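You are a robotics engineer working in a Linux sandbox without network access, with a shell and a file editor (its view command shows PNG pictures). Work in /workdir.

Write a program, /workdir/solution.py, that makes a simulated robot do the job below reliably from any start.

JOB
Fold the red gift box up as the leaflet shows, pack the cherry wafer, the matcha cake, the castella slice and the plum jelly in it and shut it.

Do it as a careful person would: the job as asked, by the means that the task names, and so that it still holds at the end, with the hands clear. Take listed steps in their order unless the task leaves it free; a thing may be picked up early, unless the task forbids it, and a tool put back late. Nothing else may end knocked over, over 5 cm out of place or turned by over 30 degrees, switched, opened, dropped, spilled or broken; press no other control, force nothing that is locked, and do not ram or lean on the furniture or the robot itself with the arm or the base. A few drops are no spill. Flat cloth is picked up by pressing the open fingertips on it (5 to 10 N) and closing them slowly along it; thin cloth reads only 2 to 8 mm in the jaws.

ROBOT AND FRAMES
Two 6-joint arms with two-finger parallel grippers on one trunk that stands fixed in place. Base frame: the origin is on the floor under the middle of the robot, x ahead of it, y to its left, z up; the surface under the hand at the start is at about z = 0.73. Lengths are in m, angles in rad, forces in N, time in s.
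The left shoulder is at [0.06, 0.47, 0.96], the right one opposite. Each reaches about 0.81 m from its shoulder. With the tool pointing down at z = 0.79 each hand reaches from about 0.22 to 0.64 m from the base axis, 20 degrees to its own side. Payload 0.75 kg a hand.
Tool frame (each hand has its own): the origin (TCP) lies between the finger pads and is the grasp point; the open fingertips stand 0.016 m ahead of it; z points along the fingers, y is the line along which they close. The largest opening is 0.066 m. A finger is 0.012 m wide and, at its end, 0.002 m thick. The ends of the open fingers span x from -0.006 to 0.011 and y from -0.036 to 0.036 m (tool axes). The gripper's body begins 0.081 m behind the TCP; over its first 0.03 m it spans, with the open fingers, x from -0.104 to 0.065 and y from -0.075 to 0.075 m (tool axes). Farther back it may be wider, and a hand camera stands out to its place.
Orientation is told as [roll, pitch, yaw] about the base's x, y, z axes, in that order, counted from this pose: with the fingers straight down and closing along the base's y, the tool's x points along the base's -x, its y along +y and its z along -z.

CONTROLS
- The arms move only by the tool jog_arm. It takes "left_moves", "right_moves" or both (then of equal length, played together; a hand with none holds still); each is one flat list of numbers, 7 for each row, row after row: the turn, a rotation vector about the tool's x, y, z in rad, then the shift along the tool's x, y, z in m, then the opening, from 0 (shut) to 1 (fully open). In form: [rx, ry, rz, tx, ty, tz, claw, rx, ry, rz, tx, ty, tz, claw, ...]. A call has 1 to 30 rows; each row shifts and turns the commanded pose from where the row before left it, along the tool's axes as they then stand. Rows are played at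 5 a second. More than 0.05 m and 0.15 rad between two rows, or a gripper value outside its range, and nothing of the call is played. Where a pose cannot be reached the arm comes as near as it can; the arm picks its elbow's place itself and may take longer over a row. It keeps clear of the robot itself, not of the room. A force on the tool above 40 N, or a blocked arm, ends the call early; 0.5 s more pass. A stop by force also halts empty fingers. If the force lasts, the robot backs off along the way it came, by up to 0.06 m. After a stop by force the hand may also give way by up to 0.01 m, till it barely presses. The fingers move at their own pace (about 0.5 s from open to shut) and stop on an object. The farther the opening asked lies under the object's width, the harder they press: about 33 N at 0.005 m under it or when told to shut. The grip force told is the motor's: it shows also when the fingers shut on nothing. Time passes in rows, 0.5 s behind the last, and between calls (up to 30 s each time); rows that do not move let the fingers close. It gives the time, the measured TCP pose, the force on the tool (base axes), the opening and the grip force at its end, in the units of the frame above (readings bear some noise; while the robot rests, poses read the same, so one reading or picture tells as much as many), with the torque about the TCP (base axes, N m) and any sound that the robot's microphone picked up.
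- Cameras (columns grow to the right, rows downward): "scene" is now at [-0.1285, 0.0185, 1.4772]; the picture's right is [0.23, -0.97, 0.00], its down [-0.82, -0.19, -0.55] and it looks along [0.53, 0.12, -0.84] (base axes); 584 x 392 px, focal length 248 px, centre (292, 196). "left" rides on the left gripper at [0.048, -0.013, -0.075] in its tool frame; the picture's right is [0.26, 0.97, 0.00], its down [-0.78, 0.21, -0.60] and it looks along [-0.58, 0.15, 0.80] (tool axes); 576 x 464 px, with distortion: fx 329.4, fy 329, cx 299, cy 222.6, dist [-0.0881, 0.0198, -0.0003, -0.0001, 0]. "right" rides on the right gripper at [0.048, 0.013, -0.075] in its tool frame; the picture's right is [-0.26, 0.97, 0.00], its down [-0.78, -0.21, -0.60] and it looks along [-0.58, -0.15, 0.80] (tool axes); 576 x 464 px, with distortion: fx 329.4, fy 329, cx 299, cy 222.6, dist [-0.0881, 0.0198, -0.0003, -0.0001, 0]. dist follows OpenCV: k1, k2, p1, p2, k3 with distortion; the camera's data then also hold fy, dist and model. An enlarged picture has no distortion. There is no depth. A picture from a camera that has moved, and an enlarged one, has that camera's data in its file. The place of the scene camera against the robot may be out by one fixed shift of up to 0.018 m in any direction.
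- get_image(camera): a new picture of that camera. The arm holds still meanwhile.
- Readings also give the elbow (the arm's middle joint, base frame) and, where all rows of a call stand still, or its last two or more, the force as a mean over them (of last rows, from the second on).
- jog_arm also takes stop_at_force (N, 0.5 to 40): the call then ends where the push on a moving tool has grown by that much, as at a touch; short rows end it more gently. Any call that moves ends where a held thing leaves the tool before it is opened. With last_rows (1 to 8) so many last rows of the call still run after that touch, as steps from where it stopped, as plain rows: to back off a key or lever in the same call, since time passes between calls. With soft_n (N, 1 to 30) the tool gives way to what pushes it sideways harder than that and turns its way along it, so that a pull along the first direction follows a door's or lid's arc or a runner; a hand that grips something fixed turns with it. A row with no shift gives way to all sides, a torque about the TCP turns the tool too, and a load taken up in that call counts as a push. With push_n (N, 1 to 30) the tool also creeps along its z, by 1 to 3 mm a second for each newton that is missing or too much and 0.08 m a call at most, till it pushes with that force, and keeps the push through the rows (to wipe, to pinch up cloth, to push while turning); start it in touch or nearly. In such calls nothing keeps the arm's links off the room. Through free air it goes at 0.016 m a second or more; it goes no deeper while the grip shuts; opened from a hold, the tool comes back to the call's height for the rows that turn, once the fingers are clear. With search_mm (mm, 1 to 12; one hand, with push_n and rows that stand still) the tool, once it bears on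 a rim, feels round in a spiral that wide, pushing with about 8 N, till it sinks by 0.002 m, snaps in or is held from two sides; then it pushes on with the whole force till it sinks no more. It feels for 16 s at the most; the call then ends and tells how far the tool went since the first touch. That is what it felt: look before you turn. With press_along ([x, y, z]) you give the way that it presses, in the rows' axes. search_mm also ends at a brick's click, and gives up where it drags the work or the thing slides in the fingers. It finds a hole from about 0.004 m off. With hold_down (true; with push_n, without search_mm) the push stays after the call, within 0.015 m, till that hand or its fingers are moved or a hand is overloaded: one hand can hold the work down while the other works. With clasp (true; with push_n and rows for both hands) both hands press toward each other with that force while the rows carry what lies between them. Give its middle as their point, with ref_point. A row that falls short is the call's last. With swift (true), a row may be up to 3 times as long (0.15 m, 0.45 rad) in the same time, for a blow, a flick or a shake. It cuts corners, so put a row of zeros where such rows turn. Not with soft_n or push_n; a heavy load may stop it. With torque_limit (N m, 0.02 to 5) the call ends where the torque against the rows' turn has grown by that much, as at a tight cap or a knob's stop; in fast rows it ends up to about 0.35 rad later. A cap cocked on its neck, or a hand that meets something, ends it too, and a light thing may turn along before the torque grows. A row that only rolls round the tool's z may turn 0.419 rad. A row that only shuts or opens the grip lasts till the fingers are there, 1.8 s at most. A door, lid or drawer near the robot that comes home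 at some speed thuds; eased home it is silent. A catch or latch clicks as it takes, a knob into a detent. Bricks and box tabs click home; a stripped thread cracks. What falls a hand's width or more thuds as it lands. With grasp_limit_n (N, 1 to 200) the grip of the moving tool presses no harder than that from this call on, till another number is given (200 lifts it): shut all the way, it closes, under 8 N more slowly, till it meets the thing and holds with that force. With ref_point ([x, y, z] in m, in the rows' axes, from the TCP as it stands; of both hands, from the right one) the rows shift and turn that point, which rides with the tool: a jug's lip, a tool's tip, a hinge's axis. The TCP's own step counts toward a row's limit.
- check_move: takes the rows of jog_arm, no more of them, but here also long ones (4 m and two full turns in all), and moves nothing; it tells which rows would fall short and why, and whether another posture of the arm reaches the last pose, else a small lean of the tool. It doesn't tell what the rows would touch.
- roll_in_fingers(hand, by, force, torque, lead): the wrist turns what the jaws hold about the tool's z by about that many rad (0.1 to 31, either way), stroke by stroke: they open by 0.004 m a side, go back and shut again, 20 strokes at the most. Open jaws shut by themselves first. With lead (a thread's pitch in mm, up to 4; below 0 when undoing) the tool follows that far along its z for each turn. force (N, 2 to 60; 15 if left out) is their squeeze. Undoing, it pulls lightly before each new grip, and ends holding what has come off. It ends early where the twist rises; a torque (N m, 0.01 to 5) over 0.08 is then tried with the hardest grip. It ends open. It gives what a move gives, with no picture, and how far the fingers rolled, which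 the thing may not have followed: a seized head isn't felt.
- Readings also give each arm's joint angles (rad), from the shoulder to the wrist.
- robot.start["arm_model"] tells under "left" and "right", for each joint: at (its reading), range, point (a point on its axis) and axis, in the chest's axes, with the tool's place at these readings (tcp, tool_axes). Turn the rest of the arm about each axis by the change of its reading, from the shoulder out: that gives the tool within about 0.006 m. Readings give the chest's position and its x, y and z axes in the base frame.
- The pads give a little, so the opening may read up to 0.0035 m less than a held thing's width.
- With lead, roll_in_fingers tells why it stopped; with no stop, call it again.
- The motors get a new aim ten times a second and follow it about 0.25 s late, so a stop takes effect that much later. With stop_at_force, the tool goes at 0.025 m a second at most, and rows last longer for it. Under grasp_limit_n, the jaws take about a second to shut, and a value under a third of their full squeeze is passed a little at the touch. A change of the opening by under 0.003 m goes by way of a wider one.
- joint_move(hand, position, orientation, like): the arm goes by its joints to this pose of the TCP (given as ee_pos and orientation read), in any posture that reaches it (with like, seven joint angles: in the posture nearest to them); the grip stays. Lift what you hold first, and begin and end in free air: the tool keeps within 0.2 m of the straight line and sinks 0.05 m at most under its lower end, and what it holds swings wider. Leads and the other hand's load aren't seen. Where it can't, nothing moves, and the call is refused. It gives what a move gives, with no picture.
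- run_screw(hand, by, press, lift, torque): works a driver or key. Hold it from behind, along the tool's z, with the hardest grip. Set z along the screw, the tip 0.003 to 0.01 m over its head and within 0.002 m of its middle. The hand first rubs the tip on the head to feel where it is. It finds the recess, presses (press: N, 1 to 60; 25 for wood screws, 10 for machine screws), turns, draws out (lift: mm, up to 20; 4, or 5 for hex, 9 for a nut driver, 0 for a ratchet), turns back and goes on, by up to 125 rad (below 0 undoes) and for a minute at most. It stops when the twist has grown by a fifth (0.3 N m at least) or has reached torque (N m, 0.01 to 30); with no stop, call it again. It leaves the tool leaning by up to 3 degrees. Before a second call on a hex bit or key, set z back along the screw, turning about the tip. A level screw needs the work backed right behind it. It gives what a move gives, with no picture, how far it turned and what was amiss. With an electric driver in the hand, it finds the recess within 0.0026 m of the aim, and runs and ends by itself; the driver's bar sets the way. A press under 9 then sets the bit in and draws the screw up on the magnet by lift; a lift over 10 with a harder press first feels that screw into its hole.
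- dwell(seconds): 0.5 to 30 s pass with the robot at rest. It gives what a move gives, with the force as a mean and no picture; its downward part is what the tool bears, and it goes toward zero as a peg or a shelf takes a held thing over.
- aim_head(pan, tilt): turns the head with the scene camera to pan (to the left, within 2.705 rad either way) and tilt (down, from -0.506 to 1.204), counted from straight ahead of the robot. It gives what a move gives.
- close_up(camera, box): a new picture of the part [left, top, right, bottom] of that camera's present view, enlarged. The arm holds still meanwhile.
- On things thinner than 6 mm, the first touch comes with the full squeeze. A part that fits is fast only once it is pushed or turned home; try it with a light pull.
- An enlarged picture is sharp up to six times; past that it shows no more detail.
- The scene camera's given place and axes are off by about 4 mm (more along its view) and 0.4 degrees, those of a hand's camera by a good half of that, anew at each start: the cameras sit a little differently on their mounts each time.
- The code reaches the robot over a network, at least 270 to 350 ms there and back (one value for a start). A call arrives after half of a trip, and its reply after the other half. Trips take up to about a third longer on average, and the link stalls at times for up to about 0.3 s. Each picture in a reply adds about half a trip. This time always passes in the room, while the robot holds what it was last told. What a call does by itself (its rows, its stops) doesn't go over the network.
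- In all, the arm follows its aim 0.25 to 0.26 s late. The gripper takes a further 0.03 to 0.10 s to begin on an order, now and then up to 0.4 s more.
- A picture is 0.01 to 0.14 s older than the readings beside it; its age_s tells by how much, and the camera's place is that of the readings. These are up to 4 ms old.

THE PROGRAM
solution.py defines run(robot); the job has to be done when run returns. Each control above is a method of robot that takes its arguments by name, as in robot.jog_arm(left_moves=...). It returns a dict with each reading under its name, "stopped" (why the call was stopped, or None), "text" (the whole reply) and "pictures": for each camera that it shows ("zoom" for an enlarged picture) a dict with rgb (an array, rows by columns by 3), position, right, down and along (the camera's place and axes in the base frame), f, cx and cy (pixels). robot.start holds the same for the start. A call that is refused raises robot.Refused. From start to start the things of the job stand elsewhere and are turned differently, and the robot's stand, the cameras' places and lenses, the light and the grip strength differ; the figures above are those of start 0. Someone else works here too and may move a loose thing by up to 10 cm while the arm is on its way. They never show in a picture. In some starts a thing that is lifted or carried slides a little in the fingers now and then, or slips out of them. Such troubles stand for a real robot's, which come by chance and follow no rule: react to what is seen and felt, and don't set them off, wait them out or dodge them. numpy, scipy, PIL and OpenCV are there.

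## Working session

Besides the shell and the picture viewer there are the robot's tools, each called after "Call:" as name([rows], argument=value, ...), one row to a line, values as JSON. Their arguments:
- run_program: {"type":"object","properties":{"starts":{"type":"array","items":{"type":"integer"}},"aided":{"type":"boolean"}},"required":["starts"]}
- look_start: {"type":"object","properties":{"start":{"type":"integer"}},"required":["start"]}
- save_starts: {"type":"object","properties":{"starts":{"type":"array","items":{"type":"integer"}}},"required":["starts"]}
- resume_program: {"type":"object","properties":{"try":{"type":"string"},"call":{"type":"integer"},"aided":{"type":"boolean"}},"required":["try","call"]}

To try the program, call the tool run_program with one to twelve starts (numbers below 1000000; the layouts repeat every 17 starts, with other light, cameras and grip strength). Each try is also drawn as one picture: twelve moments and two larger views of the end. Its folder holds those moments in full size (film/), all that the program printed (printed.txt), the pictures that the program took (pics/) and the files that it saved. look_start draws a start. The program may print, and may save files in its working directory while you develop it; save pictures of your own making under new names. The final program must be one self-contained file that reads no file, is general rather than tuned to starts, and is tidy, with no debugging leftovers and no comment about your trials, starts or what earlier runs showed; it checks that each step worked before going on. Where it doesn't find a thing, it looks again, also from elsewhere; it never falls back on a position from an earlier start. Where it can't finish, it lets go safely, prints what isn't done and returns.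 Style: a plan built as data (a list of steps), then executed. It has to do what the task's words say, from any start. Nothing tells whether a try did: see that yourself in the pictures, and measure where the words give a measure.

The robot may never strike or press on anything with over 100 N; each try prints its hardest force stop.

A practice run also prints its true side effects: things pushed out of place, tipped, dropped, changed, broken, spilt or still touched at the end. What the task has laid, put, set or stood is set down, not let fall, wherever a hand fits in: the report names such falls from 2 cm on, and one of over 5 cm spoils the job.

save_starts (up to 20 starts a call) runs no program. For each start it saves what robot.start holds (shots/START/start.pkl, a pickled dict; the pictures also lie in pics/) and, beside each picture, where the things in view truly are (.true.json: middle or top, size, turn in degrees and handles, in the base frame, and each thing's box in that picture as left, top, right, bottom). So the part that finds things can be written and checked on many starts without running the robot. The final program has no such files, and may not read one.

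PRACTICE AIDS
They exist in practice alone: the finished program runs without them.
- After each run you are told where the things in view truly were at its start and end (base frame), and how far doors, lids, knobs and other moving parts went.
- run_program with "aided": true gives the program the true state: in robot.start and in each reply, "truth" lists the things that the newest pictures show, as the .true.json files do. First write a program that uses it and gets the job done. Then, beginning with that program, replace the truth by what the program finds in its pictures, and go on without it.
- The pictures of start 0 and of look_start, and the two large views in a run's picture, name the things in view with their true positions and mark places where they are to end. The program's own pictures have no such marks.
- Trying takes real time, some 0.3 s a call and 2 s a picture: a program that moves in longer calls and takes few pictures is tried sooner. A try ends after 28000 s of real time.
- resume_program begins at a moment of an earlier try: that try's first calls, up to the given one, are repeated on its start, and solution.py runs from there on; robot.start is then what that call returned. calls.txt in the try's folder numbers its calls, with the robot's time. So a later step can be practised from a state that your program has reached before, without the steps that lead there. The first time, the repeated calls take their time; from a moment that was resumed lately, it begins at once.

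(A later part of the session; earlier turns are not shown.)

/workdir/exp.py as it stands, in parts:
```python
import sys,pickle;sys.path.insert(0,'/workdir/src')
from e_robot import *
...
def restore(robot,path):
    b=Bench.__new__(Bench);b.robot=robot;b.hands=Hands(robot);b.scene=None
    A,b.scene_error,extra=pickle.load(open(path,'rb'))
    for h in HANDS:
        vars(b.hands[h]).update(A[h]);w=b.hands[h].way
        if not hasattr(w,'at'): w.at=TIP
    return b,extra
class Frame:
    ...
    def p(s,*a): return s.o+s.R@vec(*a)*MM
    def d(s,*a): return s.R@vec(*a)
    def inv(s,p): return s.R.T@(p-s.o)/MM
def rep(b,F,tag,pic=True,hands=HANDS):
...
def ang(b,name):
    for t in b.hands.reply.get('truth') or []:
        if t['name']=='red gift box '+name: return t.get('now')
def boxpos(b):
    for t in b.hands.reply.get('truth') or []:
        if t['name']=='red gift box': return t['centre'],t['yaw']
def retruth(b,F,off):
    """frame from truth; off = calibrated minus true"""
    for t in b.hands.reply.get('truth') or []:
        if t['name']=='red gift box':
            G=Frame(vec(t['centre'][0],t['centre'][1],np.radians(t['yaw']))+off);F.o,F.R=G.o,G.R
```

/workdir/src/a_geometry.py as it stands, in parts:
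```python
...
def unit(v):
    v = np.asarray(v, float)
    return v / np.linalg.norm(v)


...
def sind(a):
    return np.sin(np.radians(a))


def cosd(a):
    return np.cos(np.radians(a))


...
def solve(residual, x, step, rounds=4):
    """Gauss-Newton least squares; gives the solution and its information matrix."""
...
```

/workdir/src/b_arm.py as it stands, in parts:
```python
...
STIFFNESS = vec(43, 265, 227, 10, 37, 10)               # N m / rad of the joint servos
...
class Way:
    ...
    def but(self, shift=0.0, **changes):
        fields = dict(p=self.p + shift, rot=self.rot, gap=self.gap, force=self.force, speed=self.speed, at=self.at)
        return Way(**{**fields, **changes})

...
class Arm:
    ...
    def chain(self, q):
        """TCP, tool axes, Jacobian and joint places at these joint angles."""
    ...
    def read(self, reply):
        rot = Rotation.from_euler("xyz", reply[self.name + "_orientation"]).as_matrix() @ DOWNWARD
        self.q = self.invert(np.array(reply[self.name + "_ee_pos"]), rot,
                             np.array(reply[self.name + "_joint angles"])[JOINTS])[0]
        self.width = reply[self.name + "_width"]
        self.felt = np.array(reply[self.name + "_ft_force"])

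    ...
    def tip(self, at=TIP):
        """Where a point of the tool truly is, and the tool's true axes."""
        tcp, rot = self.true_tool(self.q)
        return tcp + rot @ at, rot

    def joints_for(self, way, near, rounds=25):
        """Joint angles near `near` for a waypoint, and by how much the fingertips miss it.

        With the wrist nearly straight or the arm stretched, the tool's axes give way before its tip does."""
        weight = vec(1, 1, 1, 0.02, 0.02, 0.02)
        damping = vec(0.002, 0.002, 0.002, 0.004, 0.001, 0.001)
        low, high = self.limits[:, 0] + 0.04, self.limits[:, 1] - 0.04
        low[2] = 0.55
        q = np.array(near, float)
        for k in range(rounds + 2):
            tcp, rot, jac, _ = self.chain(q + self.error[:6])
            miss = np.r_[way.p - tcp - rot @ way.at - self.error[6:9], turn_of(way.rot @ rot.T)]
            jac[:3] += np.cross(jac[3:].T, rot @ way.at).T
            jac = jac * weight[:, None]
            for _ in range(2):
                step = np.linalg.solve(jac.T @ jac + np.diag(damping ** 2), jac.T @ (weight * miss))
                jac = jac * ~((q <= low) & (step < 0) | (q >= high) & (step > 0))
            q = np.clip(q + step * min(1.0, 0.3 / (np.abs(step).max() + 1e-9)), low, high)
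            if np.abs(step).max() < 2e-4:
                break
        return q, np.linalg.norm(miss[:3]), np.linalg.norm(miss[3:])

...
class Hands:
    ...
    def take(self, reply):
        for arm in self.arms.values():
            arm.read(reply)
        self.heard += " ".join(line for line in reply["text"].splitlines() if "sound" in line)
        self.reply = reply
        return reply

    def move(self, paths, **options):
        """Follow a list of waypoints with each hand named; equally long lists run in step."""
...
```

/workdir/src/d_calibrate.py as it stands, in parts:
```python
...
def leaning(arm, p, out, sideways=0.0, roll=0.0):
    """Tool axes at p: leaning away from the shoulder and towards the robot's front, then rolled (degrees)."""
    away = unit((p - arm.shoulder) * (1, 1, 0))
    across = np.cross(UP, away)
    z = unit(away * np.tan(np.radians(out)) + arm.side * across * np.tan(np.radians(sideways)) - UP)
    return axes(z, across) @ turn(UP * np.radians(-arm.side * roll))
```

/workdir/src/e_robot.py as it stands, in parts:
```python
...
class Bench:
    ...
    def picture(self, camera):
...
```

Call:
resume_program(try="009_start6", call=35, aided=true)

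```text
start 6: the program ran to its end; ended at 129 s after 24 calls; force stops 0; side effects: gb box is still touched; picture: runs/016_start6/film.png
truly, at the start (base frame, m): red gift box middle [0.454, -0.016, 0.731], turned 5.0 degrees; cherry wafer middle [0.376, 0.439, 0.743], turned -66.0 degrees; red gift box inside top [0.454, -0.014, 0.733], turned 5.0 degrees; matcha cake middle [0.369, -0.412, 0.743], turned 13.0 degrees; castella slice middle [0.469, 0.476, 0.743], turned -71.0 degrees; plum jelly middle [0.341, -0.316, 0.743], turned 22.0 degrees; red gift box left front ear middle [0.349, -0.134, 0.731], turned to -0.0 degrees (shut 90.0, open 0.0); red gift box left side middle [0.339, -0.027, 0.731], turned to 0.0 degrees (shut 90.0, open 0.0); red gift box left lid wing middle [0.329, 0.183, 0.731], turned to 0.0 degrees (shut 90.0, open 0.0); red gift box front wall middle [0.464, -0.121, 0.731], turned to -0.0 degrees (shut 90.0, open 0.0); red gift box lid middle [0.434, 0.19, 0.731], turned to 0.0 degrees (shut 90.0, open 0.0); red gift box wall top middle [0.466, -0.148, 0.731], turned to -0.0 degrees (shut 90.0, open 0.0); red gift box inner wall middle [0.469, -0.175, 0.731], turned to 0.0 degrees (shut 90.0, open 0.0); red gift box lid flap middle [0.425, 0.285, 0.731], turned to 0.0 degrees (shut 90.0, open 0.0); red gift box left back ear middle [0.329, 0.078, 0.731], turned to 0.0 degrees (shut 90.0, open 0.0); red gift box back wall middle [0.444, 0.09, 0.731], turned to -0.0 degrees (shut 90.0, open 0.0)
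truly, at the end (base frame, m): red gift box middle [0.372, -0.004, 0.731], turned 5.0 degrees; cherry wafer middle [0.376, 0.439, 0.743], turned -66.0 degrees; red gift box inside top [0.372, -0.002, 0.733], turned 5.0 degrees; matcha cake middle [0.369, -0.412, 0.743], turned 13.0 degrees; castella slice middle [0.469, 0.476, 0.743], turned -71.0 degrees; plum jelly middle [0.341, -0.316, 0.743], turned 22.0 degrees; red gift box left side middle [0.257, -0.014, 0.732], turned to 0.3 degrees (shut 90.0, open 0.0); red gift box back wall middle [0.363, 0.101, 0.731], turned to 0.0 degrees (shut 90.0, open 0.0); red gift box left front ear middle [0.267, -0.121, 0.732], turned to -0.0 degrees (shut 90.0, open 0.0); red gift box right side middle [0.487, 0.007, 0.732], turned to 0.3 degrees (shut 90.0, open 0.0); red gift box front wall middle [0.382, -0.109, 0.732], turned to 0.2 degrees (shut 90.0, open 0.0); red gift box left back ear middle [0.248, 0.09, 0.732], turned to 0.2 degrees (shut 90.0, open 0.0); red gift box right back ear middle [0.478, 0.111, 0.732], turned to 0.2 degrees (shut 90.0, open 0.0); red gift box wall top middle [0.384, -0.137, 0.732], turned to 0.0 degrees (shut 90.0, open 0.0); red gift box right front ear middle [0.497, -0.101, 0.732], turned to -0.0 degrees (shut 90.0, open 0.0); red gift box lid middle [0.354, 0.202, 0.732], turned to -0.0 degrees (shut 90.0, open 0.0)
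truly, parts that move: red gift box left front ear turns from 90 (shut) to 0 (open) degrees: -0 at the start, -0 to -0 on the way, -0 at the end; red gift box left side turns from 90 (shut) to 0 (open) degrees: 0 at the start, 0 to 0.3 on the way, 0.3 at the end; red gift box left lid wing turns from 90 (shut) to 0 (open) degrees: 0 at the start, 0 to 0 on the way, 0 at the end; red gift box front wall turns from 90 (shut) to 0 (open) degrees: -0 at the start, -0 to 0.2 on the way, 0.2 at the end; red gift box lid turns from 90 (shut) to 0 (open) degrees: 0 at the start, 0 to 0 on the way, -0 at the end; red gift box wall top turns from 90 (shut) to 0 (open) degrees: -0 at the start, -0 to -0 on the way, 0 at the end; red gift box inner wall turns from 90 (shut) to 0 (open) degrees: 0 at the start, 0 to 0 on the way, 0 at the end; red gift box lid flap turns from 90 (shut) to 0 (open) degrees: 0 at the start, 0 to 0 on the way, 0 at the end
hold 76.5  l [ 7.4 19.   6.2] err [-2.6 -1.   2.2] f [-1.  2. 16.] w 60.1| box [0.455, -0.017, 0.731] 5 tilt 0 
drag 78.2  l [-17.1  31.6   6.1] err [7.7 8.1 2.1] f [ 8. -7.  6.] w 60.1| box [0.433, -0.008, 0.731] 6 tilt 0 
drag 79.9  l [-50.4  35.4   6.2] err [9.3 8.5 2.2] f [ 7. -5.  7.] w 60.1| box [0.403, -0.007, 0.731] 5 tilt 0 
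drag 81.5  l [-83.7  39.    5.8] err [10.7  8.6  1.8] f [ 7. -7.  4.] w 59.9| box [0.374, -0.007, 0.731] 5 tilt 0 
under [-152.2  -10.4   41.5] [-18.2  -0.4  53.5] [2. 2. 3.] 0.3 ([0.373, -0.006, 0.731], 5.0) ["row 19 (row 19: the arm would meet the robot's body; short by 0.017 m and 0.0 rad)"]
 88.2  box [0.373, -0.006, 0.731] 5 tilt 0 
-5 [-155.   -12.    49.8] [-23.4  -2.   51.8] [-2. -0. -4.] 0.3 ([0.373, -0.005, 0.731], 5.0) []
5 [-154.4  -12.7   58.1] [-22.9  -2.7  53.1] [ 3.  6. -3.] 0.3 ([0.373, -0.005, 0.731], 5.0) []
15 [-155.3  -14.    63.4] [-25.   -4.   51.6] [-0. -0. -5.] 0.3 ([0.373, -0.005, 0.731], 5.0) []
25 [-152.5  -13.    70.8] [-24.6  -3.   52.4] [-1. -1. -4.] 0.3 ([0.373, -0.005, 0.731], 5.0) []
back [-155.5  -14.6   50.6] [-24.   -4.6  52.6] [1. 1. 3.] 0.3 ([0.373, -0.005, 0.731], 5.0) []
25 [-150.8  -13.    71. ] [-22.8  -3.   52.6] [-1. -1. -3.] 0.3 ([0.373, -0.005, 0.731], 5.0) []
35 [-148.   -12.5   76.4] [-23.5  -2.5  52. ] [-1. -1. -4.] 0.3 ([0.373, -0.005, 0.731], 5.0) []
45 [-142.4  -12.5   83. ] [-22.4  -2.5  53.3] [-1. -1. -4.] 0.3 ([0.373, -0.005, 0.731], 5.0) []
back [-155.   -14.5   54.5] [-23.3  -4.5  53. ] [1. 1. 4.] 0.3 ([0.373, -0.005, 0.731], 5.0) []
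45 [-143.7  -13.1   82.2] [-23.8  -3.1  52.4] [-0. -1. -4.] 0.3 ([0.372, -0.005, 0.731], 5.0) []
60 [-135.1  -12.5   89. ] [-23.4  -2.5  52.9] [-2. -1. -4.] 0.3 ([0.372, -0.005, 0.731], 5.0) []
75 [-126.   -13.6   90.8] [-24.   -3.6  50.7] [-3. -5.  2.] 0.3 ([0.372, -0.005, 0.731], 5.0) []
 104.4  box [0.372, -0.005, 0.731] 5 tilt 0 
back [-157.   -14.3   53.8] [-25.3  -4.3  52.3] [1. 1. 2.] 0.3 ([0.372, -0.004, 0.731], 5.0) []
20s [-159.1  -16.    50.8] [-27.4  -6.   49.3] [ 0. -0.  2.] 0.3 ([0.372, -0.004, 0.731], 5.0) []
```

```bash
cd /workdir; cat > solution.py <<'E'
import sys;sys.path.insert(0,'/workdir')
from exp import *
def run(robot):
    b,place=restore(robot,'/workdir/runs/009_start6/state.pkl');F=Frame(place);H=b.hands
    b.picture('scene');A=H['right'];off=place-vec(0.454,-0.016,np.radians(5.2))
    hold=Way(F.p(35,5,5),leaning(H['left'],F.p(35,5,4),25),0.06)
    H.move({'left':[hold.but(0.1*UP),hold.but(0.01*UP),hold.but(speed=0.03),hold.but(force=-20*UP)]})
    def R(psi,phi,lam):
        t=vec(sind(psi)*cosd(phi),-cosd(psi)*cosd(phi),-sind(phi))
        z=unit(vec(sind(lam),(sind(lam)*t[0]-cosd(lam)*t[2])/-t[1],-cosd(lam)))
        return F.R@np.stack([t,np.cross(z,t),z],1)
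    CA,CB=vec(-1.2,33,16)*MM,vec(8.5,33,16)*MM
    def w(u,z,rot,f=0,sp=0.03,at=CA): return Way(F.p(u,0,z),rot,JAW,F.d(1,0,0)*f,sp,at)
    def st(tag): 
        e=F.inv(A.tip(CA)[0]);print(tag,np.round(e,1),np.round(F.inv(A.tip(CB)[0]),1),'lag',np.round(F.inv(A.tip(A.way.at)[0])-F.inv(A.way.p),1),ang(b,'left side'),boxpos(b)[0][:2],np.round(A.q[3:],1),[v for k,v in H.reply.items() if 'reach' in k] or '')
    R1=R(-10,0,20);f=4
    H.move({'right':[w(-147,60,R1,0,.2),w(-147,8,R1,0,.1),w(-147,1.5,R1),w(-140,1.5,R1),w(-140,1.5,R1,f)]});st('in')
    H.move({'right':w(-140,4,R(-10,10,24),f)});st('roll10')
    H.move({'right':w(-140,7,R(-10,25,30),f)});st('roll25')
    H.move({'right':w(-140,7,R(5,25,35),f)});st('yaw5')
    R3=R(20,25,40)
    H.move({'right':w(-140,7,R3,f)});st('yaw20');rep(b,F,'',1,[])
    def pol(th,r): return w(-91.7-r*cosd(th),1.5+r*sind(th),R3,at=CB)
    H.move({'right':pol(5,40)});st(5)
    for top in(25,45,70,90,110,130):
        H.move({'right':[pol(t,38) for t in range(10,top+1,5)]});st(top)
        if top==90: rep(b,F,'',1,[])
        H.move({'right':[pol(t,38) for t in range(top,4,-5)]});st('back')
    H.take(robot.dwell(seconds=20));st('20s')
E
```

```text
(no output)
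```

Call:
resume_program(try="009_start6", call=35, aided=true)

```text
start 6: the program ran to its end; ended at 160 s after 23 calls; force stops 0; side effects: gb box is still touched; picture: runs/017_start6/film.png
truly, at the start (base frame, m): red gift box middle [0.454, -0.016, 0.731], turned 5.0 degrees; cherry wafer middle [0.376, 0.439, 0.743], turned -66.0 degrees; red gift box inside top [0.454, -0.014, 0.733], turned 5.0 degrees; matcha cake middle [0.369, -0.412, 0.743], turned 13.0 degrees; castella slice middle [0.469, 0.476, 0.743], turned -71.0 degrees; plum jelly middle [0.341, -0.316, 0.743], turned 22.0 degrees; red gift box left front ear middle [0.349, -0.134, 0.731], turned to -0.0 degrees (shut 90.0, open 0.0); red gift box left side middle [0.339, -0.027, 0.731], turned to 0.0 degrees (shut 90.0, open 0.0); red gift box left lid wing middle [0.329, 0.183, 0.731], turned to 0.0 degrees (shut 90.0, open 0.0); red gift box front wall middle [0.464, -0.121, 0.731], turned to -0.0 degrees (shut 90.0, open 0.0); red gift box lid middle [0.434, 0.19, 0.731], turned to 0.0 degrees (shut 90.0, open 0.0); red gift box wall top middle [0.466, -0.148, 0.731], turned to -0.0 degrees (shut 90.0, open 0.0); red gift box inner wall middle [0.469, -0.175, 0.731], turned to 0.0 degrees (shut 90.0, open 0.0); red gift box lid flap middle [0.425, 0.285, 0.731], turned to 0.0 degrees (shut 90.0, open 0.0); red gift box left back ear middle [0.329, 0.078, 0.731], turned to 0.0 degrees (shut 90.0, open 0.0); red gift box back wall middle [0.444, 0.09, 0.731], turned to -0.0 degrees (shut 90.0, open 0.0)
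truly, at the end (base frame, m): red gift box middle [0.467, -0.003, 0.731], turned 6.0 degrees; cherry wafer middle [0.376, 0.439, 0.743], turned -66.0 degrees; red gift box inside top [0.467, -0.002, 0.733], turned 6.0 degrees; matcha cake middle [0.369, -0.412, 0.743], turned 13.0 degrees; castella slice middle [0.469, 0.476, 0.743], turned -71.0 degrees; plum jelly middle [0.341, -0.316, 0.743], turned 22.0 degrees; red gift box left side middle [0.353, -0.016, 0.732], turned to 0.0 degrees (shut 90.0, open 0.0); red gift box right side middle [0.582, 0.01, 0.732], turned to 0.1 degrees (shut 90.0, open 0.0); red gift box left front ear middle [0.365, -0.123, 0.732], turned to -0.0 degrees (shut 90.0, open 0.0); red gift box back wall middle [0.456, 0.102, 0.732], turned to 0.1 degrees (shut 90.0, open 0.0); red gift box front wall middle [0.479, -0.108, 0.732], turned to 0.9 degrees (shut 90.0, open 0.0); red gift box left back ear middle [0.341, 0.088, 0.732], turned to 0.1 degrees (shut 90.0, open 0.0); red gift box right back ear middle [0.57, 0.114, 0.732], turned to 0.1 degrees (shut 90.0, open 0.0); red gift box right front ear middle [0.594, -0.097, 0.732], turned to 0.0 degrees (shut 90.0, open 0.0); red gift box wall top middle [0.482, -0.136, 0.732], turned to -0.0 degrees (shut 90.0, open 0.0); red gift box inner wall middle [0.485, -0.162, 0.733], turned to -0.0 degrees (shut 90.0, open 0.0)
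truly, parts that move: red gift box left front ear turns from 90 (shut) to 0 (open) degrees: -0 at the start, -0 to -0 on the way, -0 at the end; red gift box left side turns from 90 (shut) to 0 (open) degrees: 0 at the start, 0 to 2.7 on the way, 0 at the end; red gift box left lid wing turns from 90 (shut) to 0 (open) degrees: 0 at the start, 0 to 0 on the way, 0 at the end; red gift box front wall turns from 90 (shut) to 0 (open) degrees: -0 at the start, -0 to 0.9 on the way, 0.9 at the end; red gift box lid turns from 90 (shut) to 0 (open) degrees: 0 at the start, 0 to 0 on the way, 0 at the end; red gift box wall top turns from 90 (shut) to 0 (open) degrees: -0 at the start, -0 to -0 on the way, -0 at the end; red gift box inner wall turns from 90 (shut) to 0 (open) degrees: 0 at the start, 0 to 0 on the way, -0 at the end; red gift box lid flap turns from 90 (shut) to 0 (open) degrees: 0 at the start, 0 to 0 on the way, 0 at the end
in [-138.4   -0.3    1.9] [-139.8   -9.9    2. ] lag [ 1.6 -0.3  0.4] 0.0 [0.455, -0.015] [-0.5  0.8 -0.1] 
roll10 [-138.4    0.     3.5] [-139.8   -9.5    2. ] lag [ 1.6  0.  -0.5] 2.3 [0.455, -0.015] [-0.6  0.6  0.1] 
roll25 [-138.     0.2    6.1] [-139.5   -8.5    2. ] lag [ 2.   0.2 -0.9] 2.7 [0.455, -0.015] [-1.2  0.3  0.8] 
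yaw5 [-139.     0.8    6.7] [-138.3   -7.9    2.6] lag [ 1.   0.8 -0.3] 0.0 [0.455, -0.015] [-2.1  0.3  1.4] 
yaw20 [-141.6    1.8    7.4] [-138.7   -6.5    3.2] lag [-1.6  1.8  0.4] 0.0 [0.455, -0.015] [-2.8  0.4  1.9] 
 88.9  box [0.455, -0.015, 0.731] 6 tilt 0 
5 [-141.6   12.     7.2] [-138.5    3.8    3.1] lag [-7.   3.8 -1.9] 0.0 [0.455, -0.015] [-2.7  0.4  1.9] 
25 [-129.9    7.8   19.7] [-126.9   -0.5   15.7] lag [-0.8 -0.5 -1.9] 0.0 [0.455, -0.015] [-2.7  0.4  1.8] 
back [-132.5    8.9   10. ] [-129.4    0.7    5.9] lag [0.1 0.7 1.1] 0.0 [0.455, -0.015] [-2.7  0.4  1.9] 
45 [-122.7    7.8   32.6] [-119.7   -0.5   28.5] lag [-1.1 -0.5  0.1] 0.0 [0.455, -0.015] [-2.7  0.3  1.8] 
back [-132.     8.7   10.1] [-129.     0.5    6. ] lag [0.6 0.5 1.1] -0.0 [0.455, -0.015] [-2.7  0.4  1.9] 
70 [-108.2    7.    40.5] [-105.2   -1.2   36.5] lag [-0.5 -1.2 -0.7] 0.0 [0.455, -0.015] [-2.7  0.3  1.8] 
back [-132.4    7.6   10. ] [-129.4   -0.6    6. ] lag [ 0.2 -0.6  1.1] -0.0 [0.455, -0.015] [-2.7  0.4  1.9] 
90 [-107.2   10.4   39.3] [-104.1    2.1   35.3] lag [-12.4   2.1  -4.2] 0.0 [0.456, -0.014] [-2.7  0.2  1.8] 
 111.2  box [0.456, -0.014, 0.731] 6 tilt 0 
back [-131.4    8.3   10.1] [-128.4    0.     5.9] lag [1.1 0.  1.1] 0.0 [0.456, -0.014] [-2.8  0.4  1.9] 
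110 [-101.1   14.    37.1] [-97.8   5.8  33. ] lag [-19.1   5.8  -4.2] 0.1 [0.461, -0.01] [-2.8  0.2  1.9] 
back [-132.5    8.1   10.1] [-129.5   -0.1    6. ] lag [ 0.1 -0.1  1.1] -0.0 [0.461, -0.009] [-2.8  0.4  1.9] 
130 [-91.8  17.3  31.6] [-88.5   9.1  27.6] lag [-21.2   9.1  -3. ] 0.0 [0.468, -0.003] [-2.9  0.2  1.9] 
back [-134.     6.8    7.5] [-131.    -1.4    3.4] lag [-1.5 -1.4 -1.4] 0.0 [0.468, -0.003] [-2.7  0.4  1.9] 
20s [-133.3    9.     7.8] [-130.3    0.8    3.7] lag [-0.8  0.8 -1.1] 0.0 [0.467, -0.003] [-2.7  0.4  1.9]
```

```bash
cd /workdir; cat > solution.py <<'E'
import sys;sys.path.insert(0,'/workdir')
from exp import *
def run(robot):
    b,place=restore(robot,'/workdir/runs/009_start6/state.pkl');F=Frame(place);H=b.hands
    b.picture('scene');A=H['right'];off=place-vec(0.454,-0.016,np.radians(5.2))
    hold=Way(F.p(50,25,5),leaning(H['left'],F.p(50,25,4),28),0.06)
    H.move({'left':[hold.but(0.1*UP),hold.but(0.01*UP),hold.but(speed=0.03),hold.but(force=-22*UP)]})
    def R(psi,phi,lam):
        t=vec(sind(psi)*cosd(phi),-cosd(psi)*cosd(phi),-sind(phi))
        z=unit(vec(sind(lam),(sind(lam)*t[0]-cosd(lam)*t[2])/-t[1],-cosd(lam)))
        return F.R@np.stack([t,np.cross(z,t),z],1)
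    CA,CB=vec(-1.2,33,16)*MM,vec(8.5,33,16)*MM
    def w(u,z,rot,f=0,sp=0.03,at=CA,gap=JAW): return Way(F.p(u,10,z),rot,gap,F.d(1,0,0)*f,sp,at-vec(0,JAW-gap,0)/2)
    def st(tag): 
        e=F.inv(A.tip(CA)[0]);g=F.inv(A.tip(CB)[0]);return '%s A%.1f,%.1f B%.1f,%.1f a%s|'%(tag,e[0],e[2],g[0],g[2],ang(b,'left side'))
    for f,lift,lam in[(5,7,12),(7,7,12),(5,7,22),(7,8,22)]:
        R1=R(-8,0,lam);o=''
        H.move({'right':[w(-147,40,R1,0,.2),w(-147,8,R1,0,.1),w(-147,1,R1),w(-140,1.2,R1),w(-140,1.2,R1,f)]});o+=st('in')
        H.move({'right':w(-140,lift,R1,f,0.01)});o+=st('lift')
        H.move({'right':w(-140,lift+.5,R(-3,25,lam+5),f)});o+=st('roll')
        H.move({'right':w(-140,lift+.5,R(15,28,lam+10),f)});o+=st('yaw')
        R3=R(20,25,42)
        H.move({'right':w(-140,lift+.5,R3,f)});o+=st('lean')
        print(f,lift,lam,o,boxpos(b))
        if ang(b,'left side')>3: break
        H.move({'right':[w(-147,15,R3)]});retruth(b,F,off)
    else: return
    def st(tag): print(tag,'lag',np.round(F.inv(A.tip(A.way.at)[0])-F.inv(A.way.p),1),ang(b,'left side'),boxpos(b)[0][:2])
    def pol(th,r): return w(-91.7-r*cosd(th),1.5+r*sind(th),R3,at=CB,gap=JAW if th<30 else 0.02)
    H.move({'right':pol(5,40)});st(5)
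    for top in(25,45,70,90,110,130):
        H.move({'right':[pol(t,38) for t in range(10,top+1,5)]});st(top)
        if top==90: rep(b,F,'',1,[])
        H.move({'right':[pol(t,38) for t in range(top,4,-5)]});st('back')
    H.take(robot.dwell(seconds=20));st('20s')
E
```

```text
(no output)
```

Call:
resume_program(try="009_start6", call=35, aided=true)

```text
start 6: the program crashed; ended at 103 s after 13 calls; force stops 0; side effects: gb box is still touched; picture: runs/018_start6/film.png
truly, at the start (base frame, m): red gift box middle [0.454, -0.016, 0.731], turned 5.0 degrees; cherry wafer middle [0.376, 0.439, 0.743], turned -66.0 degrees; red gift box inside top [0.454, -0.014, 0.733], turned 5.0 degrees; matcha cake middle [0.369, -0.412, 0.743], turned 13.0 degrees; castella slice middle [0.469, 0.476, 0.743], turned -71.0 degrees; plum jelly middle [0.341, -0.316, 0.743], turned 22.0 degrees; red gift box left front ear middle [0.349, -0.134, 0.731], turned to -0.0 degrees (shut 90.0, open 0.0); red gift box left side middle [0.339, -0.027, 0.731], turned to 0.0 degrees (shut 90.0, open 0.0); red gift box left lid wing middle [0.329, 0.183, 0.731], turned to 0.0 degrees (shut 90.0, open 0.0); red gift box front wall middle [0.464, -0.121, 0.731], turned to -0.0 degrees (shut 90.0, open 0.0); red gift box lid middle [0.434, 0.19, 0.731], turned to 0.0 degrees (shut 90.0, open 0.0); red gift box wall top middle [0.466, -0.148, 0.731], turned to -0.0 degrees (shut 90.0, open 0.0); red gift box inner wall middle [0.469, -0.175, 0.731], turned to 0.0 degrees (shut 90.0, open 0.0); red gift box lid flap middle [0.425, 0.285, 0.731], turned to 0.0 degrees (shut 90.0, open 0.0); red gift box left back ear middle [0.329, 0.078, 0.731], turned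 to 0.0 degrees (shut 90.0, open 0.0); red gift box back wall middle [0.444, 0.09, 0.731], turned to -0.0 degrees (shut 90.0, open 0.0)
truly, at the end (base frame, m): red gift box middle [0.463, -0.014, 0.731], turned 8.0 degrees; cherry wafer middle [0.376, 0.439, 0.743], turned -66.0 degrees; red gift box inside top [0.463, -0.012, 0.733], turned 8.0 degrees; matcha cake middle [0.369, -0.412, 0.743], turned 13.0 degrees; castella slice middle [0.469, 0.476, 0.743], turned -71.0 degrees; plum jelly middle [0.341, -0.316, 0.743], turned 22.0 degrees; red gift box left side middle [0.348, -0.029, 0.732], turned to 0.5 degrees (shut 90.0, open 0.0); red gift box right side middle [0.577, 0.002, 0.732], turned to 0.1 degrees (shut 90.0, open 0.0); red gift box back wall middle [0.449, 0.091, 0.731], turned to 0.1 degrees (shut 90.0, open 0.0); red gift box left front ear middle [0.363, -0.136, 0.732], turned to -0.0 degrees (shut 90.0, open 0.0); red gift box right back ear middle [0.563, 0.106, 0.732], turned to 0.1 degrees (shut 90.0, open 0.0); red gift box front wall middle [0.477, -0.119, 0.732], turned to 0.7 degrees (shut 90.0, open 0.0); red gift box left back ear middle [0.334, 0.075, 0.732], turned to 0.1 degrees (shut 90.0, open 0.0); red gift box wall top middle [0.481, -0.146, 0.732], turned to -0.0 degrees (shut 90.0, open 0.0); red gift box right front ear middle [0.592, -0.105, 0.732], turned to -0.0 degrees (shut 90.0, open 0.0); red gift box inner wall middle [0.484, -0.172, 0.732], turned to -0.0 degrees (shut 90.0, open 0.0)
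truly, parts that move: red gift box left front ear turns from 90 (shut) to 0 (open) degrees: -0 at the start, -0 to -0 on the way, -0 at the end; red gift box left side turns from 90 (shut) to 0 (open) degrees: 0 at the start, 0 to 4.5 on the way, 0.5 at the end; red gift box left lid wing turns from 90 (shut) to 0 (open) degrees: 0 at the start, 0 to 0 on the way, 0 at the end; red gift box front wall turns from 90 (shut) to 0 (open) degrees: -0 at the start, -0 to 0.7 on the way, 0.7 at the end; red gift box lid turns from 90 (shut) to 0 (open) degrees: 0 at the start, -0.1 to 0 on the way, -0.1 at the end; red gift box wall top turns from 90 (shut) to 0 (open) degrees: -0 at the start, -0 to -0 on the way, -0 at the end; red gift box inner wall turns from 90 (shut) to 0 (open) degrees: 0 at the start, 0 to 0 on the way, -0 at the end; red gift box lid flap turns from 90 (shut) to 0 (open) degrees: 0 at the start, 0 to 0 on the way, 0 at the end
5 7 12 in A-136.5,1.4 B-137.6,1.5 a-0.0|lift A-135.7,4.9 B-136.7,5.0 a4.5|roll A-135.7,5.3 B-136.1,1.3 a1.8|yaw A-137.6,6.3 B-135.5,2.3 a1.8|lean A-138.4,6.8 B-135.5,2.7 a2.3| ([0.458, -0.015, 0.731], 6.0)
7 7 12 in A-135.7,2.8 B-137.6,1.9 a0.5|lift A-98.3,12.0 B-100.8,11.1 a0.5|roll A-108.9,11.0 B-109.8,6.6 a0.5|yaw A-104.9,11.0 B-103.4,6.5 a0.5|lean A-104.0,12.4 B-102.0,9.3 a0.5| ([0.463, -0.014, 0.731], 8.0)
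Traceback (most recent call last):
  File "solution.py", line 26, in run
    H.move({'right':[w(-147,15,R3)]});retruth(b,F,off)
    ~~~~~~^^^^^^^^^^^^^^^^^^^^^^^^^^^
  File "/workdir/src/b_arm.py", line 198, in move
    rows = {name + "_moves": [a for way in ways[k:k + 30] for a in self[name].row(way)]
                                                                   ~~~~~~~~~~~~~~^^^^^
  File "/workdir/src/b_arm.py", line 148, in row
    raise Trouble("the %s hand cannot reach %s" % (self.name, np.round(way.p, 3)))
a_geometry.Trouble: the right hand cannot reach [ 0.321 -0.02   0.74 ]
```

```bash
cd /workdir; cat > solution.py <<'E'
import sys;sys.path.insert(0,'/workdir')
from exp import *
def run(robot):
    b,place=restore(robot,'/workdir/runs/009_start6/state.pkl');F=Frame(place);H=b.hands
    b.picture('scene');A=H['right'];off=place-vec(0.454,-0.016,np.radians(5.2))
    hold=Way(F.p(116,75,5),leaning(H['left'],F.p(116,75,4),28),0.03)
    H.move({'left':[hold.but(0.1*UP),hold.but(0.01*UP),hold.but(speed=0.03),hold.but(force=-15*UP)]})
    def R(psi,phi,lam):
        t=vec(sind(psi)*cosd(phi),-cosd(psi)*cosd(phi),-sind(phi))
        z=unit(vec(sind(lam),(sind(lam)*t[0]-cosd(lam)*t[2])/-t[1],-cosd(lam)))
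        return F.R@np.stack([t,np.cross(z,t),z],1)
    CA,CB=vec(-1.2,33,16)*MM,vec(8.5,33,16)*MM
    V=[65]
    def w(u,z,rot,f=0,sp=0.03,at=CA,gap=JAW): return Way(F.p(u,V[0],z),rot,gap,F.d(1,0,0)*f,sp,at-vec(0,JAW-gap,0)/2)
    def st(tag): 
        e=F.inv(A.tip(CA)[0]);g=F.inv(A.tip(CB)[0]);z=[t['centre'][2] for t in H.reply['truth'] if t['name']=='red gift box left side']
        return '%s A%.1f,%.1f B%.1f,%.1f a%s z%s|'%(tag,e[0],e[2],g[0],g[2],ang(b,'left side'),z)
    for f,lift,lam in[(2.5,12,15),(3.5,12,15)]:
        R1=R(-14,8,lam);o=''
        H.move({'right':[w(-147,40,R1,0,.2),w(-147,8,R1,0,.1),w(-147,1,R1),w(-140,1.2,R1),w(-140,1.2,R1,f)]});o+=st('in')
        H.move({'right':w(-140,lift,R1,f,0.02)});o+=st('lift')
        H.move({'right':w(-140,lift+2,R(-14,30,lam+10),f)});o+=st('roll')
        H.move({'right':w(-140,lift+2,R(15,30,lam+15),f)});o+=st('yaw')
        R3=R(20,25,42)
        H.move({'right':w(-140,lift+2,R3,f)});o+=st('lean')
        print(f,lift,lam,o,boxpos(b))
        if [t['centre'][2] for t in H.reply['truth'] if t['name']=='red gift box left side'][0]>0.736: break
        H.move({'right':[w(-147,20,R3)]});retruth(b,F,off)
    else: return
    def st(tag): print(tag,'lag',np.round(F.inv(A.tip(A.way.at)[0])-F.inv(A.way.p),1),ang(b,'left side'),boxpos(b)[0])
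    def pol(th,r): return w(-91.7-r*cosd(th),1.5+r*sind(th),R3,at=CB,gap=JAW if th<30 else 0.02)
    H.move({'right':pol(8,40)});st(8);rep(b,F,'',1,[])
    h2=Way(F.p(30,70,5),leaning(H['left'],F.p(30,70,4),25,-15),0.0)
    H.move({'left':[hold,hold.but(0.03*UP),h2.but(0.03*UP),h2.but(speed=0.03),h2.but(force=-20*UP)]});st('held')
    for top in(25,45,70,90,110,130):
        H.move({'right':[pol(t,38) for t in range(10,top+1,5)]});st(top)
        if top==90: rep(b,F,'',1,[])
        H.move({'right':[pol(t,38) for t in range(top,4,-5)]});st('back')
    H.take(robot.dwell(seconds=20));st('20s')
E
```

```text
(no output)
```

Call:
resume_program(try="009_start6", call=35, aided=true)

```text
start 6: the program ran to its end; ended at 102 s after 14 calls; force stops 0; side effects: gb box right side is still touched; gb box right back ear is still touched; picture: runs/019_start6/film.png
truly, at the start (base frame, m): red gift box middle [0.454, -0.016, 0.731], turned 5.0 degrees; cherry wafer middle [0.376, 0.439, 0.743], turned -66.0 degrees; red gift box inside top [0.454, -0.014, 0.733], turned 5.0 degrees; matcha cake middle [0.369, -0.412, 0.743], turned 13.0 degrees; castella slice middle [0.469, 0.476, 0.743], turned -71.0 degrees; plum jelly middle [0.341, -0.316, 0.743], turned 22.0 degrees; red gift box left front ear middle [0.349, -0.134, 0.731], turned to -0.0 degrees (shut 90.0, open 0.0); red gift box left side middle [0.339, -0.027, 0.731], turned to 0.0 degrees (shut 90.0, open 0.0); red gift box left lid wing middle [0.329, 0.183, 0.731], turned to 0.0 degrees (shut 90.0, open 0.0); red gift box front wall middle [0.464, -0.121, 0.731], turned to -0.0 degrees (shut 90.0, open 0.0); red gift box lid middle [0.434, 0.19, 0.731], turned to 0.0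 degrees (shut 90.0, open 0.0); red gift box wall top middle [0.466, -0.148, 0.731], turned to -0.0 degrees (shut 90.0, open 0.0); red gift box inner wall middle [0.469, -0.175, 0.731], turned to 0.0 degrees (shut 90.0, open 0.0); red gift box lid flap middle [0.425, 0.285, 0.731], turned to 0.0 degrees (shut 90.0, open 0.0); red gift box left back ear middle [0.329, 0.078, 0.731], turned to 0.0 degrees (shut 90.0, open 0.0); red gift box back wall middle [0.444, 0.09, 0.731], turned to -0.0 degrees (shut 90.0, open 0.0)
truly, at the end (base frame, m): red gift box middle [0.454, -0.016, 0.732], turned 6.0 degrees; cherry wafer middle [0.376, 0.439, 0.743], turned -66.0 degrees; red gift box inside top [0.454, -0.014, 0.733], turned 6.0 degrees; matcha cake middle [0.369, -0.412, 0.743], turned 13.0 degrees; castella slice middle [0.469, 0.476, 0.743], turned -71.0 degrees; plum jelly middle [0.341, -0.316, 0.743], turned 22.0 degrees; red gift box right back ear middle [0.559, 0.1, 0.731], turned to 0.0 degrees (shut 90.0, open 0.0); red gift box left back ear middle [0.329, 0.078, 0.732], turned to 0.1 degrees (shut 90.0, open 0.0); red gift box left side middle [0.339, -0.027, 0.732], turned to -0.0 degrees (shut 90.0, open 0.0); red gift box right side middle [0.569, -0.005, 0.731], turned to -0.0 degrees (shut 90.0, open 0.0); red gift box back wall middle [0.444, 0.09, 0.732], turned to 0.1 degrees (shut 90.0, open 0.0); red gift box right lid wing middle [0.539, 0.203, 0.731], turned to 0.0 degrees (shut 90.0, open 0.0); red gift box left lid wing middle [0.329, 0.183, 0.732], turned to -0.0 degrees (shut 90.0, open 0.0); red gift box lid middle [0.434, 0.19, 0.732], turned to -0.0 degrees (shut 90.0, open 0.0); red gift box right front ear middle [0.579, -0.112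, 0.732], turned to 0.0 degrees (shut 90.0, open 0.0); red gift box front wall middle [0.464, -0.121, 0.732], turned to -0.0 degrees (shut 90.0, open 0.0)
truly, parts that move: red gift box left front ear turns from 90 (shut) to 0 (open) degrees: -0 at the start, -0 to -0 on the way, -0 at the end; red gift box left side turns from 90 (shut) to 0 (open) degrees: 0 at the start, 0 to 0 on the way, -0 at the end; red gift box left lid wing turns from 90 (shut) to 0 (open) degrees: 0 at the start, 0 to 0 on the way, -0 at the end; red gift box front wall turns from 90 (shut) to 0 (open) degrees: -0 at the start, -0 to -0 on the way, -0 at the end; red gift box lid turns from 90 (shut) to 0 (open) degrees: 0 at the start, 0 to 0 on the way, -0 at the end; red gift box wall top turns from 90 (shut) to 0 (open) degrees: -0 at the start, -0 to -0 on the way, -0 at the end; red gift box inner wall turns from 90 (shut) to 0 (open) degrees: 0 at the start, 0 to 0 on the way, 0 at the end; red gift box lid flap turns from 90 (shut) to 0 (open) degrees: 0 at the start, 0 to 0 on the way, 0 at the end
2.5 12 15 in A-139.5,2.9 B-141.7,1.6 a-0.0 z[0.732]|lift A-118.0,14.9 B-120.5,13.5 a-0.0 z[0.732]|roll A-124.5,14.4 B-126.7,9.6 a-0.0 z[0.732]|yaw A-123.9,13.2 B-122.0,8.7 a-0.0 z[0.732]|lean A-123.0,13.8 B-120.3,9.8 a-0.0 z[0.732]| ([0.454, -0.016, 0.732], 5.0)
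3.5 12 15 in A-139.5,3.1 B-141.6,1.8 a-0.0 z[0.732]|lift A-109.7,11.6 B-112.2,10.3 a-0.0 z[0.732]|roll A-119.2,14.7 B-121.5,9.9 a-0.0 z[0.732]|yaw A-116.8,15.3 B-115.0,10.7 a-0.0 z[0.732]|lean A-117.2,15.6 B-114.6,11.5 a-0.0 z[0.732]| ([0.454, -0.016, 0.732], 6.0)
```

```bash
cd /workdir; python3 - <<'E'
s=open('solution.py').read()
s=s.replace("[(2.5,12,15),(3.5,12,15)]","[(2.5,12,10),(3.5,12,8),(2,12,5)]").replace("R1=R(-14,8,lam)","R1=R(-14,-2,lam)").replace("w(-147,1,R1),w(-140,1.2,R1),w(-140,1.2,R1,f)]","w(-147,0.5,R1),w(-140,0.5,R1),w(-140,0,R1,f)]")
open('solution.py','w').write(s)
E
```

```text
(no output)
```

Call:
resume_program(try="009_start6", call=35, aided=true)

```text
start 6: the program ran to its end; ended at 171 s after 24 calls; force stops 0; side effects: gb box is still touched; gb box left side is still touched; picture: runs/020_start6/film.png
truly, at the start (base frame, m): red gift box middle [0.454, -0.016, 0.731], turned 5.0 degrees; cherry wafer middle [0.376, 0.439, 0.743], turned -66.0 degrees; red gift box inside top [0.454, -0.014, 0.733], turned 5.0 degrees; matcha cake middle [0.369, -0.412, 0.743], turned 13.0 degrees; castella slice middle [0.469, 0.476, 0.743], turned -71.0 degrees; plum jelly middle [0.341, -0.316, 0.743], turned 22.0 degrees; red gift box left front ear middle [0.349, -0.134, 0.731], turned to -0.0 degrees (shut 90.0, open 0.0); red gift box left side middle [0.339, -0.027, 0.731], turned to 0.0 degrees (shut 90.0, open 0.0); red gift box left lid wing middle [0.329, 0.183, 0.731], turned to 0.0 degrees (shut 90.0, open 0.0); red gift box front wall middle [0.464, -0.121, 0.731], turned to -0.0 degrees (shut 90.0, open 0.0); red gift box lid middle [0.434, 0.19, 0.731], turned to 0.0 degrees (shut 90.0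, open 0.0); red gift box wall top middle [0.466, -0.148, 0.731], turned to -0.0 degrees (shut 90.0, open 0.0); red gift box inner wall middle [0.469, -0.175, 0.731], turned to 0.0 degrees (shut 90.0, open 0.0); red gift box lid flap middle [0.425, 0.285, 0.731], turned to 0.0 degrees (shut 90.0, open 0.0); red gift box left back ear middle [0.329, 0.078, 0.731], turned to 0.0 degrees (shut 90.0, open 0.0); red gift box back wall middle [0.444, 0.09, 0.731], turned to -0.0 degrees (shut 90.0, open 0.0)
truly, at the end (base frame, m): red gift box middle [0.456, -0.016, 0.731], turned 4.0 degrees; cherry wafer middle [0.376, 0.439, 0.743], turned -66.0 degrees; matcha cake middle [0.369, -0.412, 0.743], turned 13.0 degrees; castella slice middle [0.469, 0.476, 0.743], turned -71.0 degrees; plum jelly middle [0.341, -0.316, 0.743], turned 22.0 degrees; red gift box back wall middle [0.447, 0.09, 0.731], turned to 0.2 degrees (shut 90.0, open 0.0); red gift box left back ear middle [0.332, 0.08, 0.732], turned to 0.1 degrees (shut 90.0, open 0.0); red gift box left side middle [0.34, -0.025, 0.732], turned to 0.7 degrees (shut 90.0, open 0.0); red gift box right back ear middle [0.563, 0.098, 0.732], turned to 0.0 degrees (shut 90.0, open 0.0); red gift box right side middle [0.571, -0.007, 0.732], turned to 1.4 degrees (shut 90.0, open 0.0); red gift box lid middle [0.44, 0.19, 0.732], turned to -0.2 degrees (shut 90.0, open 0.0); red gift box left lid wing middle [0.334, 0.185, 0.732], turned to -0.0 degrees (shut 90.0, open 0.0); red gift box right lid wing middle [0.545, 0.201, 0.732], turned to 0.8 degrees (shut 90.0, open 0.0); red gift box left front ear middle [0.349, -0.132, 0.732], turned to -0.0 degrees (shut 90.0, open 0.0); red gift box front wall middle [0.464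, -0.121, 0.732], turned to -0.0 degrees (shut 90.0, open 0.0); red gift box right front ear middle [0.579, -0.114, 0.732], turned to -0.0 degrees (shut 90.0, open 0.0)
truly, parts that move: red gift box left front ear turns from 90 (shut) to 0 (open) degrees: -0 at the start, -0 to -0 on the way, -0 at the end; red gift box left side turns from 90 (shut) to 0 (open) degrees: 0 at the start, 0 to 23 on the way, 0.7 at the end; red gift box left lid wing turns from 90 (shut) to 0 (open) degrees: 0 at the start, 0 to 0 on the way, -0 at the end; red gift box front wall turns from 90 (shut) to 0 (open) degrees: -0 at the start, -0 to -0 on the way, -0 at the end; red gift box lid turns from 90 (shut) to 0 (open) degrees: 0 at the start, -0.2 to 0 on the way, -0.2 at the end; red gift box wall top turns from 90 (shut) to 0 (open) degrees: -0 at the start, -0 to -0 on the way, -0 at the end; red gift box inner wall turns from 90 (shut) to 0 (open) degrees: 0 at the start, 0 to 0 on the way, 0 at the end; red gift box lid flap turns from 90 (shut) to 0 (open) degrees: 0 at the start, 0 to 0 on the way, 0 at the end
2.5 12 10 in A-139.0,1.4 B-141.2,1.8 a-0.0 z[0.732]|lift A-138.5,11.3 B-140.7,11.7 a0.0 z[0.74]|roll A-138.8,11.8 B-140.8,7.0 a0.3 z[0.741]|yaw A-139.9,11.4 B-137.7,6.7 a0.3 z[0.741]|lean A-135.3,12.8 B-132.3,8.6 a0.8 z[0.745]| ([0.456, -0.017, 0.738], 6.0)
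8 lag [ 2.1 -2.3 -3.9] 1.3 [0.456, -0.017, 0.736]
 90.0  box [0.456, -0.017, 0.736] 6 tilt 3; Lside 1.3; Rside 2.9; back wall 0.8; Rlid wing 0.8 
held lag [ 2.5 -1.2 -3.9] 13.2 [0.457, -0.018, 0.731]
25 lag [ -3.5  -1.7 -10.3] 16.2 [0.457, -0.018, 0.731]
back lag [-2.8  2.4 -1.8] 9.2 [0.456, -0.017, 0.731]
45 lag [-12.1   2.1 -11.7] 22.9 [0.456, -0.016, 0.731]
back lag [2.4 1.  1.6] 0.8 [0.456, -0.016, 0.731]
70 lag [-0.3  0.3 -0.5] 5.6 [0.456, -0.016, 0.731]
back lag [2.  1.3 1.3] 0.5 [0.456, -0.016, 0.731]
90 lag [-0.9 -0.2 -1.6] 5.5 [0.456, -0.016, 0.731]
 119.4  box [0.456, -0.016, 0.731] 4 tilt 0; Lside 5.5; Rside 1.5; Rlid wing 0.8 
back lag [2.3 1.6 1.6] 0.9 [0.456, -0.016, 0.731]
110 lag [ 0.4  0.5 -3.5] 5.5 [0.456, -0.016, 0.731]
back lag [2.8 2.7 1.5] 0.8 [0.456, -0.016, 0.731]
130 lag [ 0.6  0.6 -2.3] 5.5 [0.456, -0.016, 0.731]
back lag [2.9 2.  1.4] 0.7 [0.456, -0.016, 0.731]
20s lag [3.1 4.3 1.1] 0.7 [0.456, -0.016, 0.731]
```

```bash
cd /workdir; python3 - <<'E'
s=open('src/b_arm.py').read()
s=s.replace('''    def joints_for(self''','''    def borne(self):
        """The force that the tool bears, judged by how far it lags behind its waypoint."""
        _, rot, jac, _ = self.chain(self.q)
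        lever = jac[:3] + np.cross(jac[3:].T, rot @ self.way.at).T
        return self.way.force + np.linalg.solve(lever / STIFFNESS @ lever.T, self.way.p - self.tip(self.way.at)[0])

    def joints_for(self''')
open('src/b_arm.py','w').write(s)
s=open('solution.py').read()
i=s.index("    for top in(")
s=s[:i]+'''    def go(t):
        f=A.borne();H.move({'right':pol(t,38).but(force=f)});f=A.borne()
        return '%s:%s(%.1f,%.1f)'%(t,ang(b,'left side'),*(F.R.T@f)[[0,2]])
    def free(t):
        a=ang(b,'left side');f=A.borne();H.move({'right':[pol(t,38).but(force=f*0)]});return 'free %s'%ang(b,'left side')
    print(*[go(t) for t in(12,18,24,30,36,42,48,54)]);print(free(54),free(30),free(15));st('')
    print(*[go(t) for t in(25,35,45,55,65,75,85,90)]);rep(b,F,'',1,[]);print(free(90),free(60),free(40),free(20));st('')
    print(*[go(t) for t in(35,50,65,80,90,100,110,120,130)]);rep(b,F,'',1,[]);print(free(130),free(90),free(60),free(40));st('')
    for k in range(3): H.take(robot.dwell(seconds=20));st('20s')
'''
s=s.replace("    def st(tag): print(tag,'lag'","    def st(tag): print(tag,'lag'")
open('solution.py','w').write(s)
E
```

```text
(no output)
```

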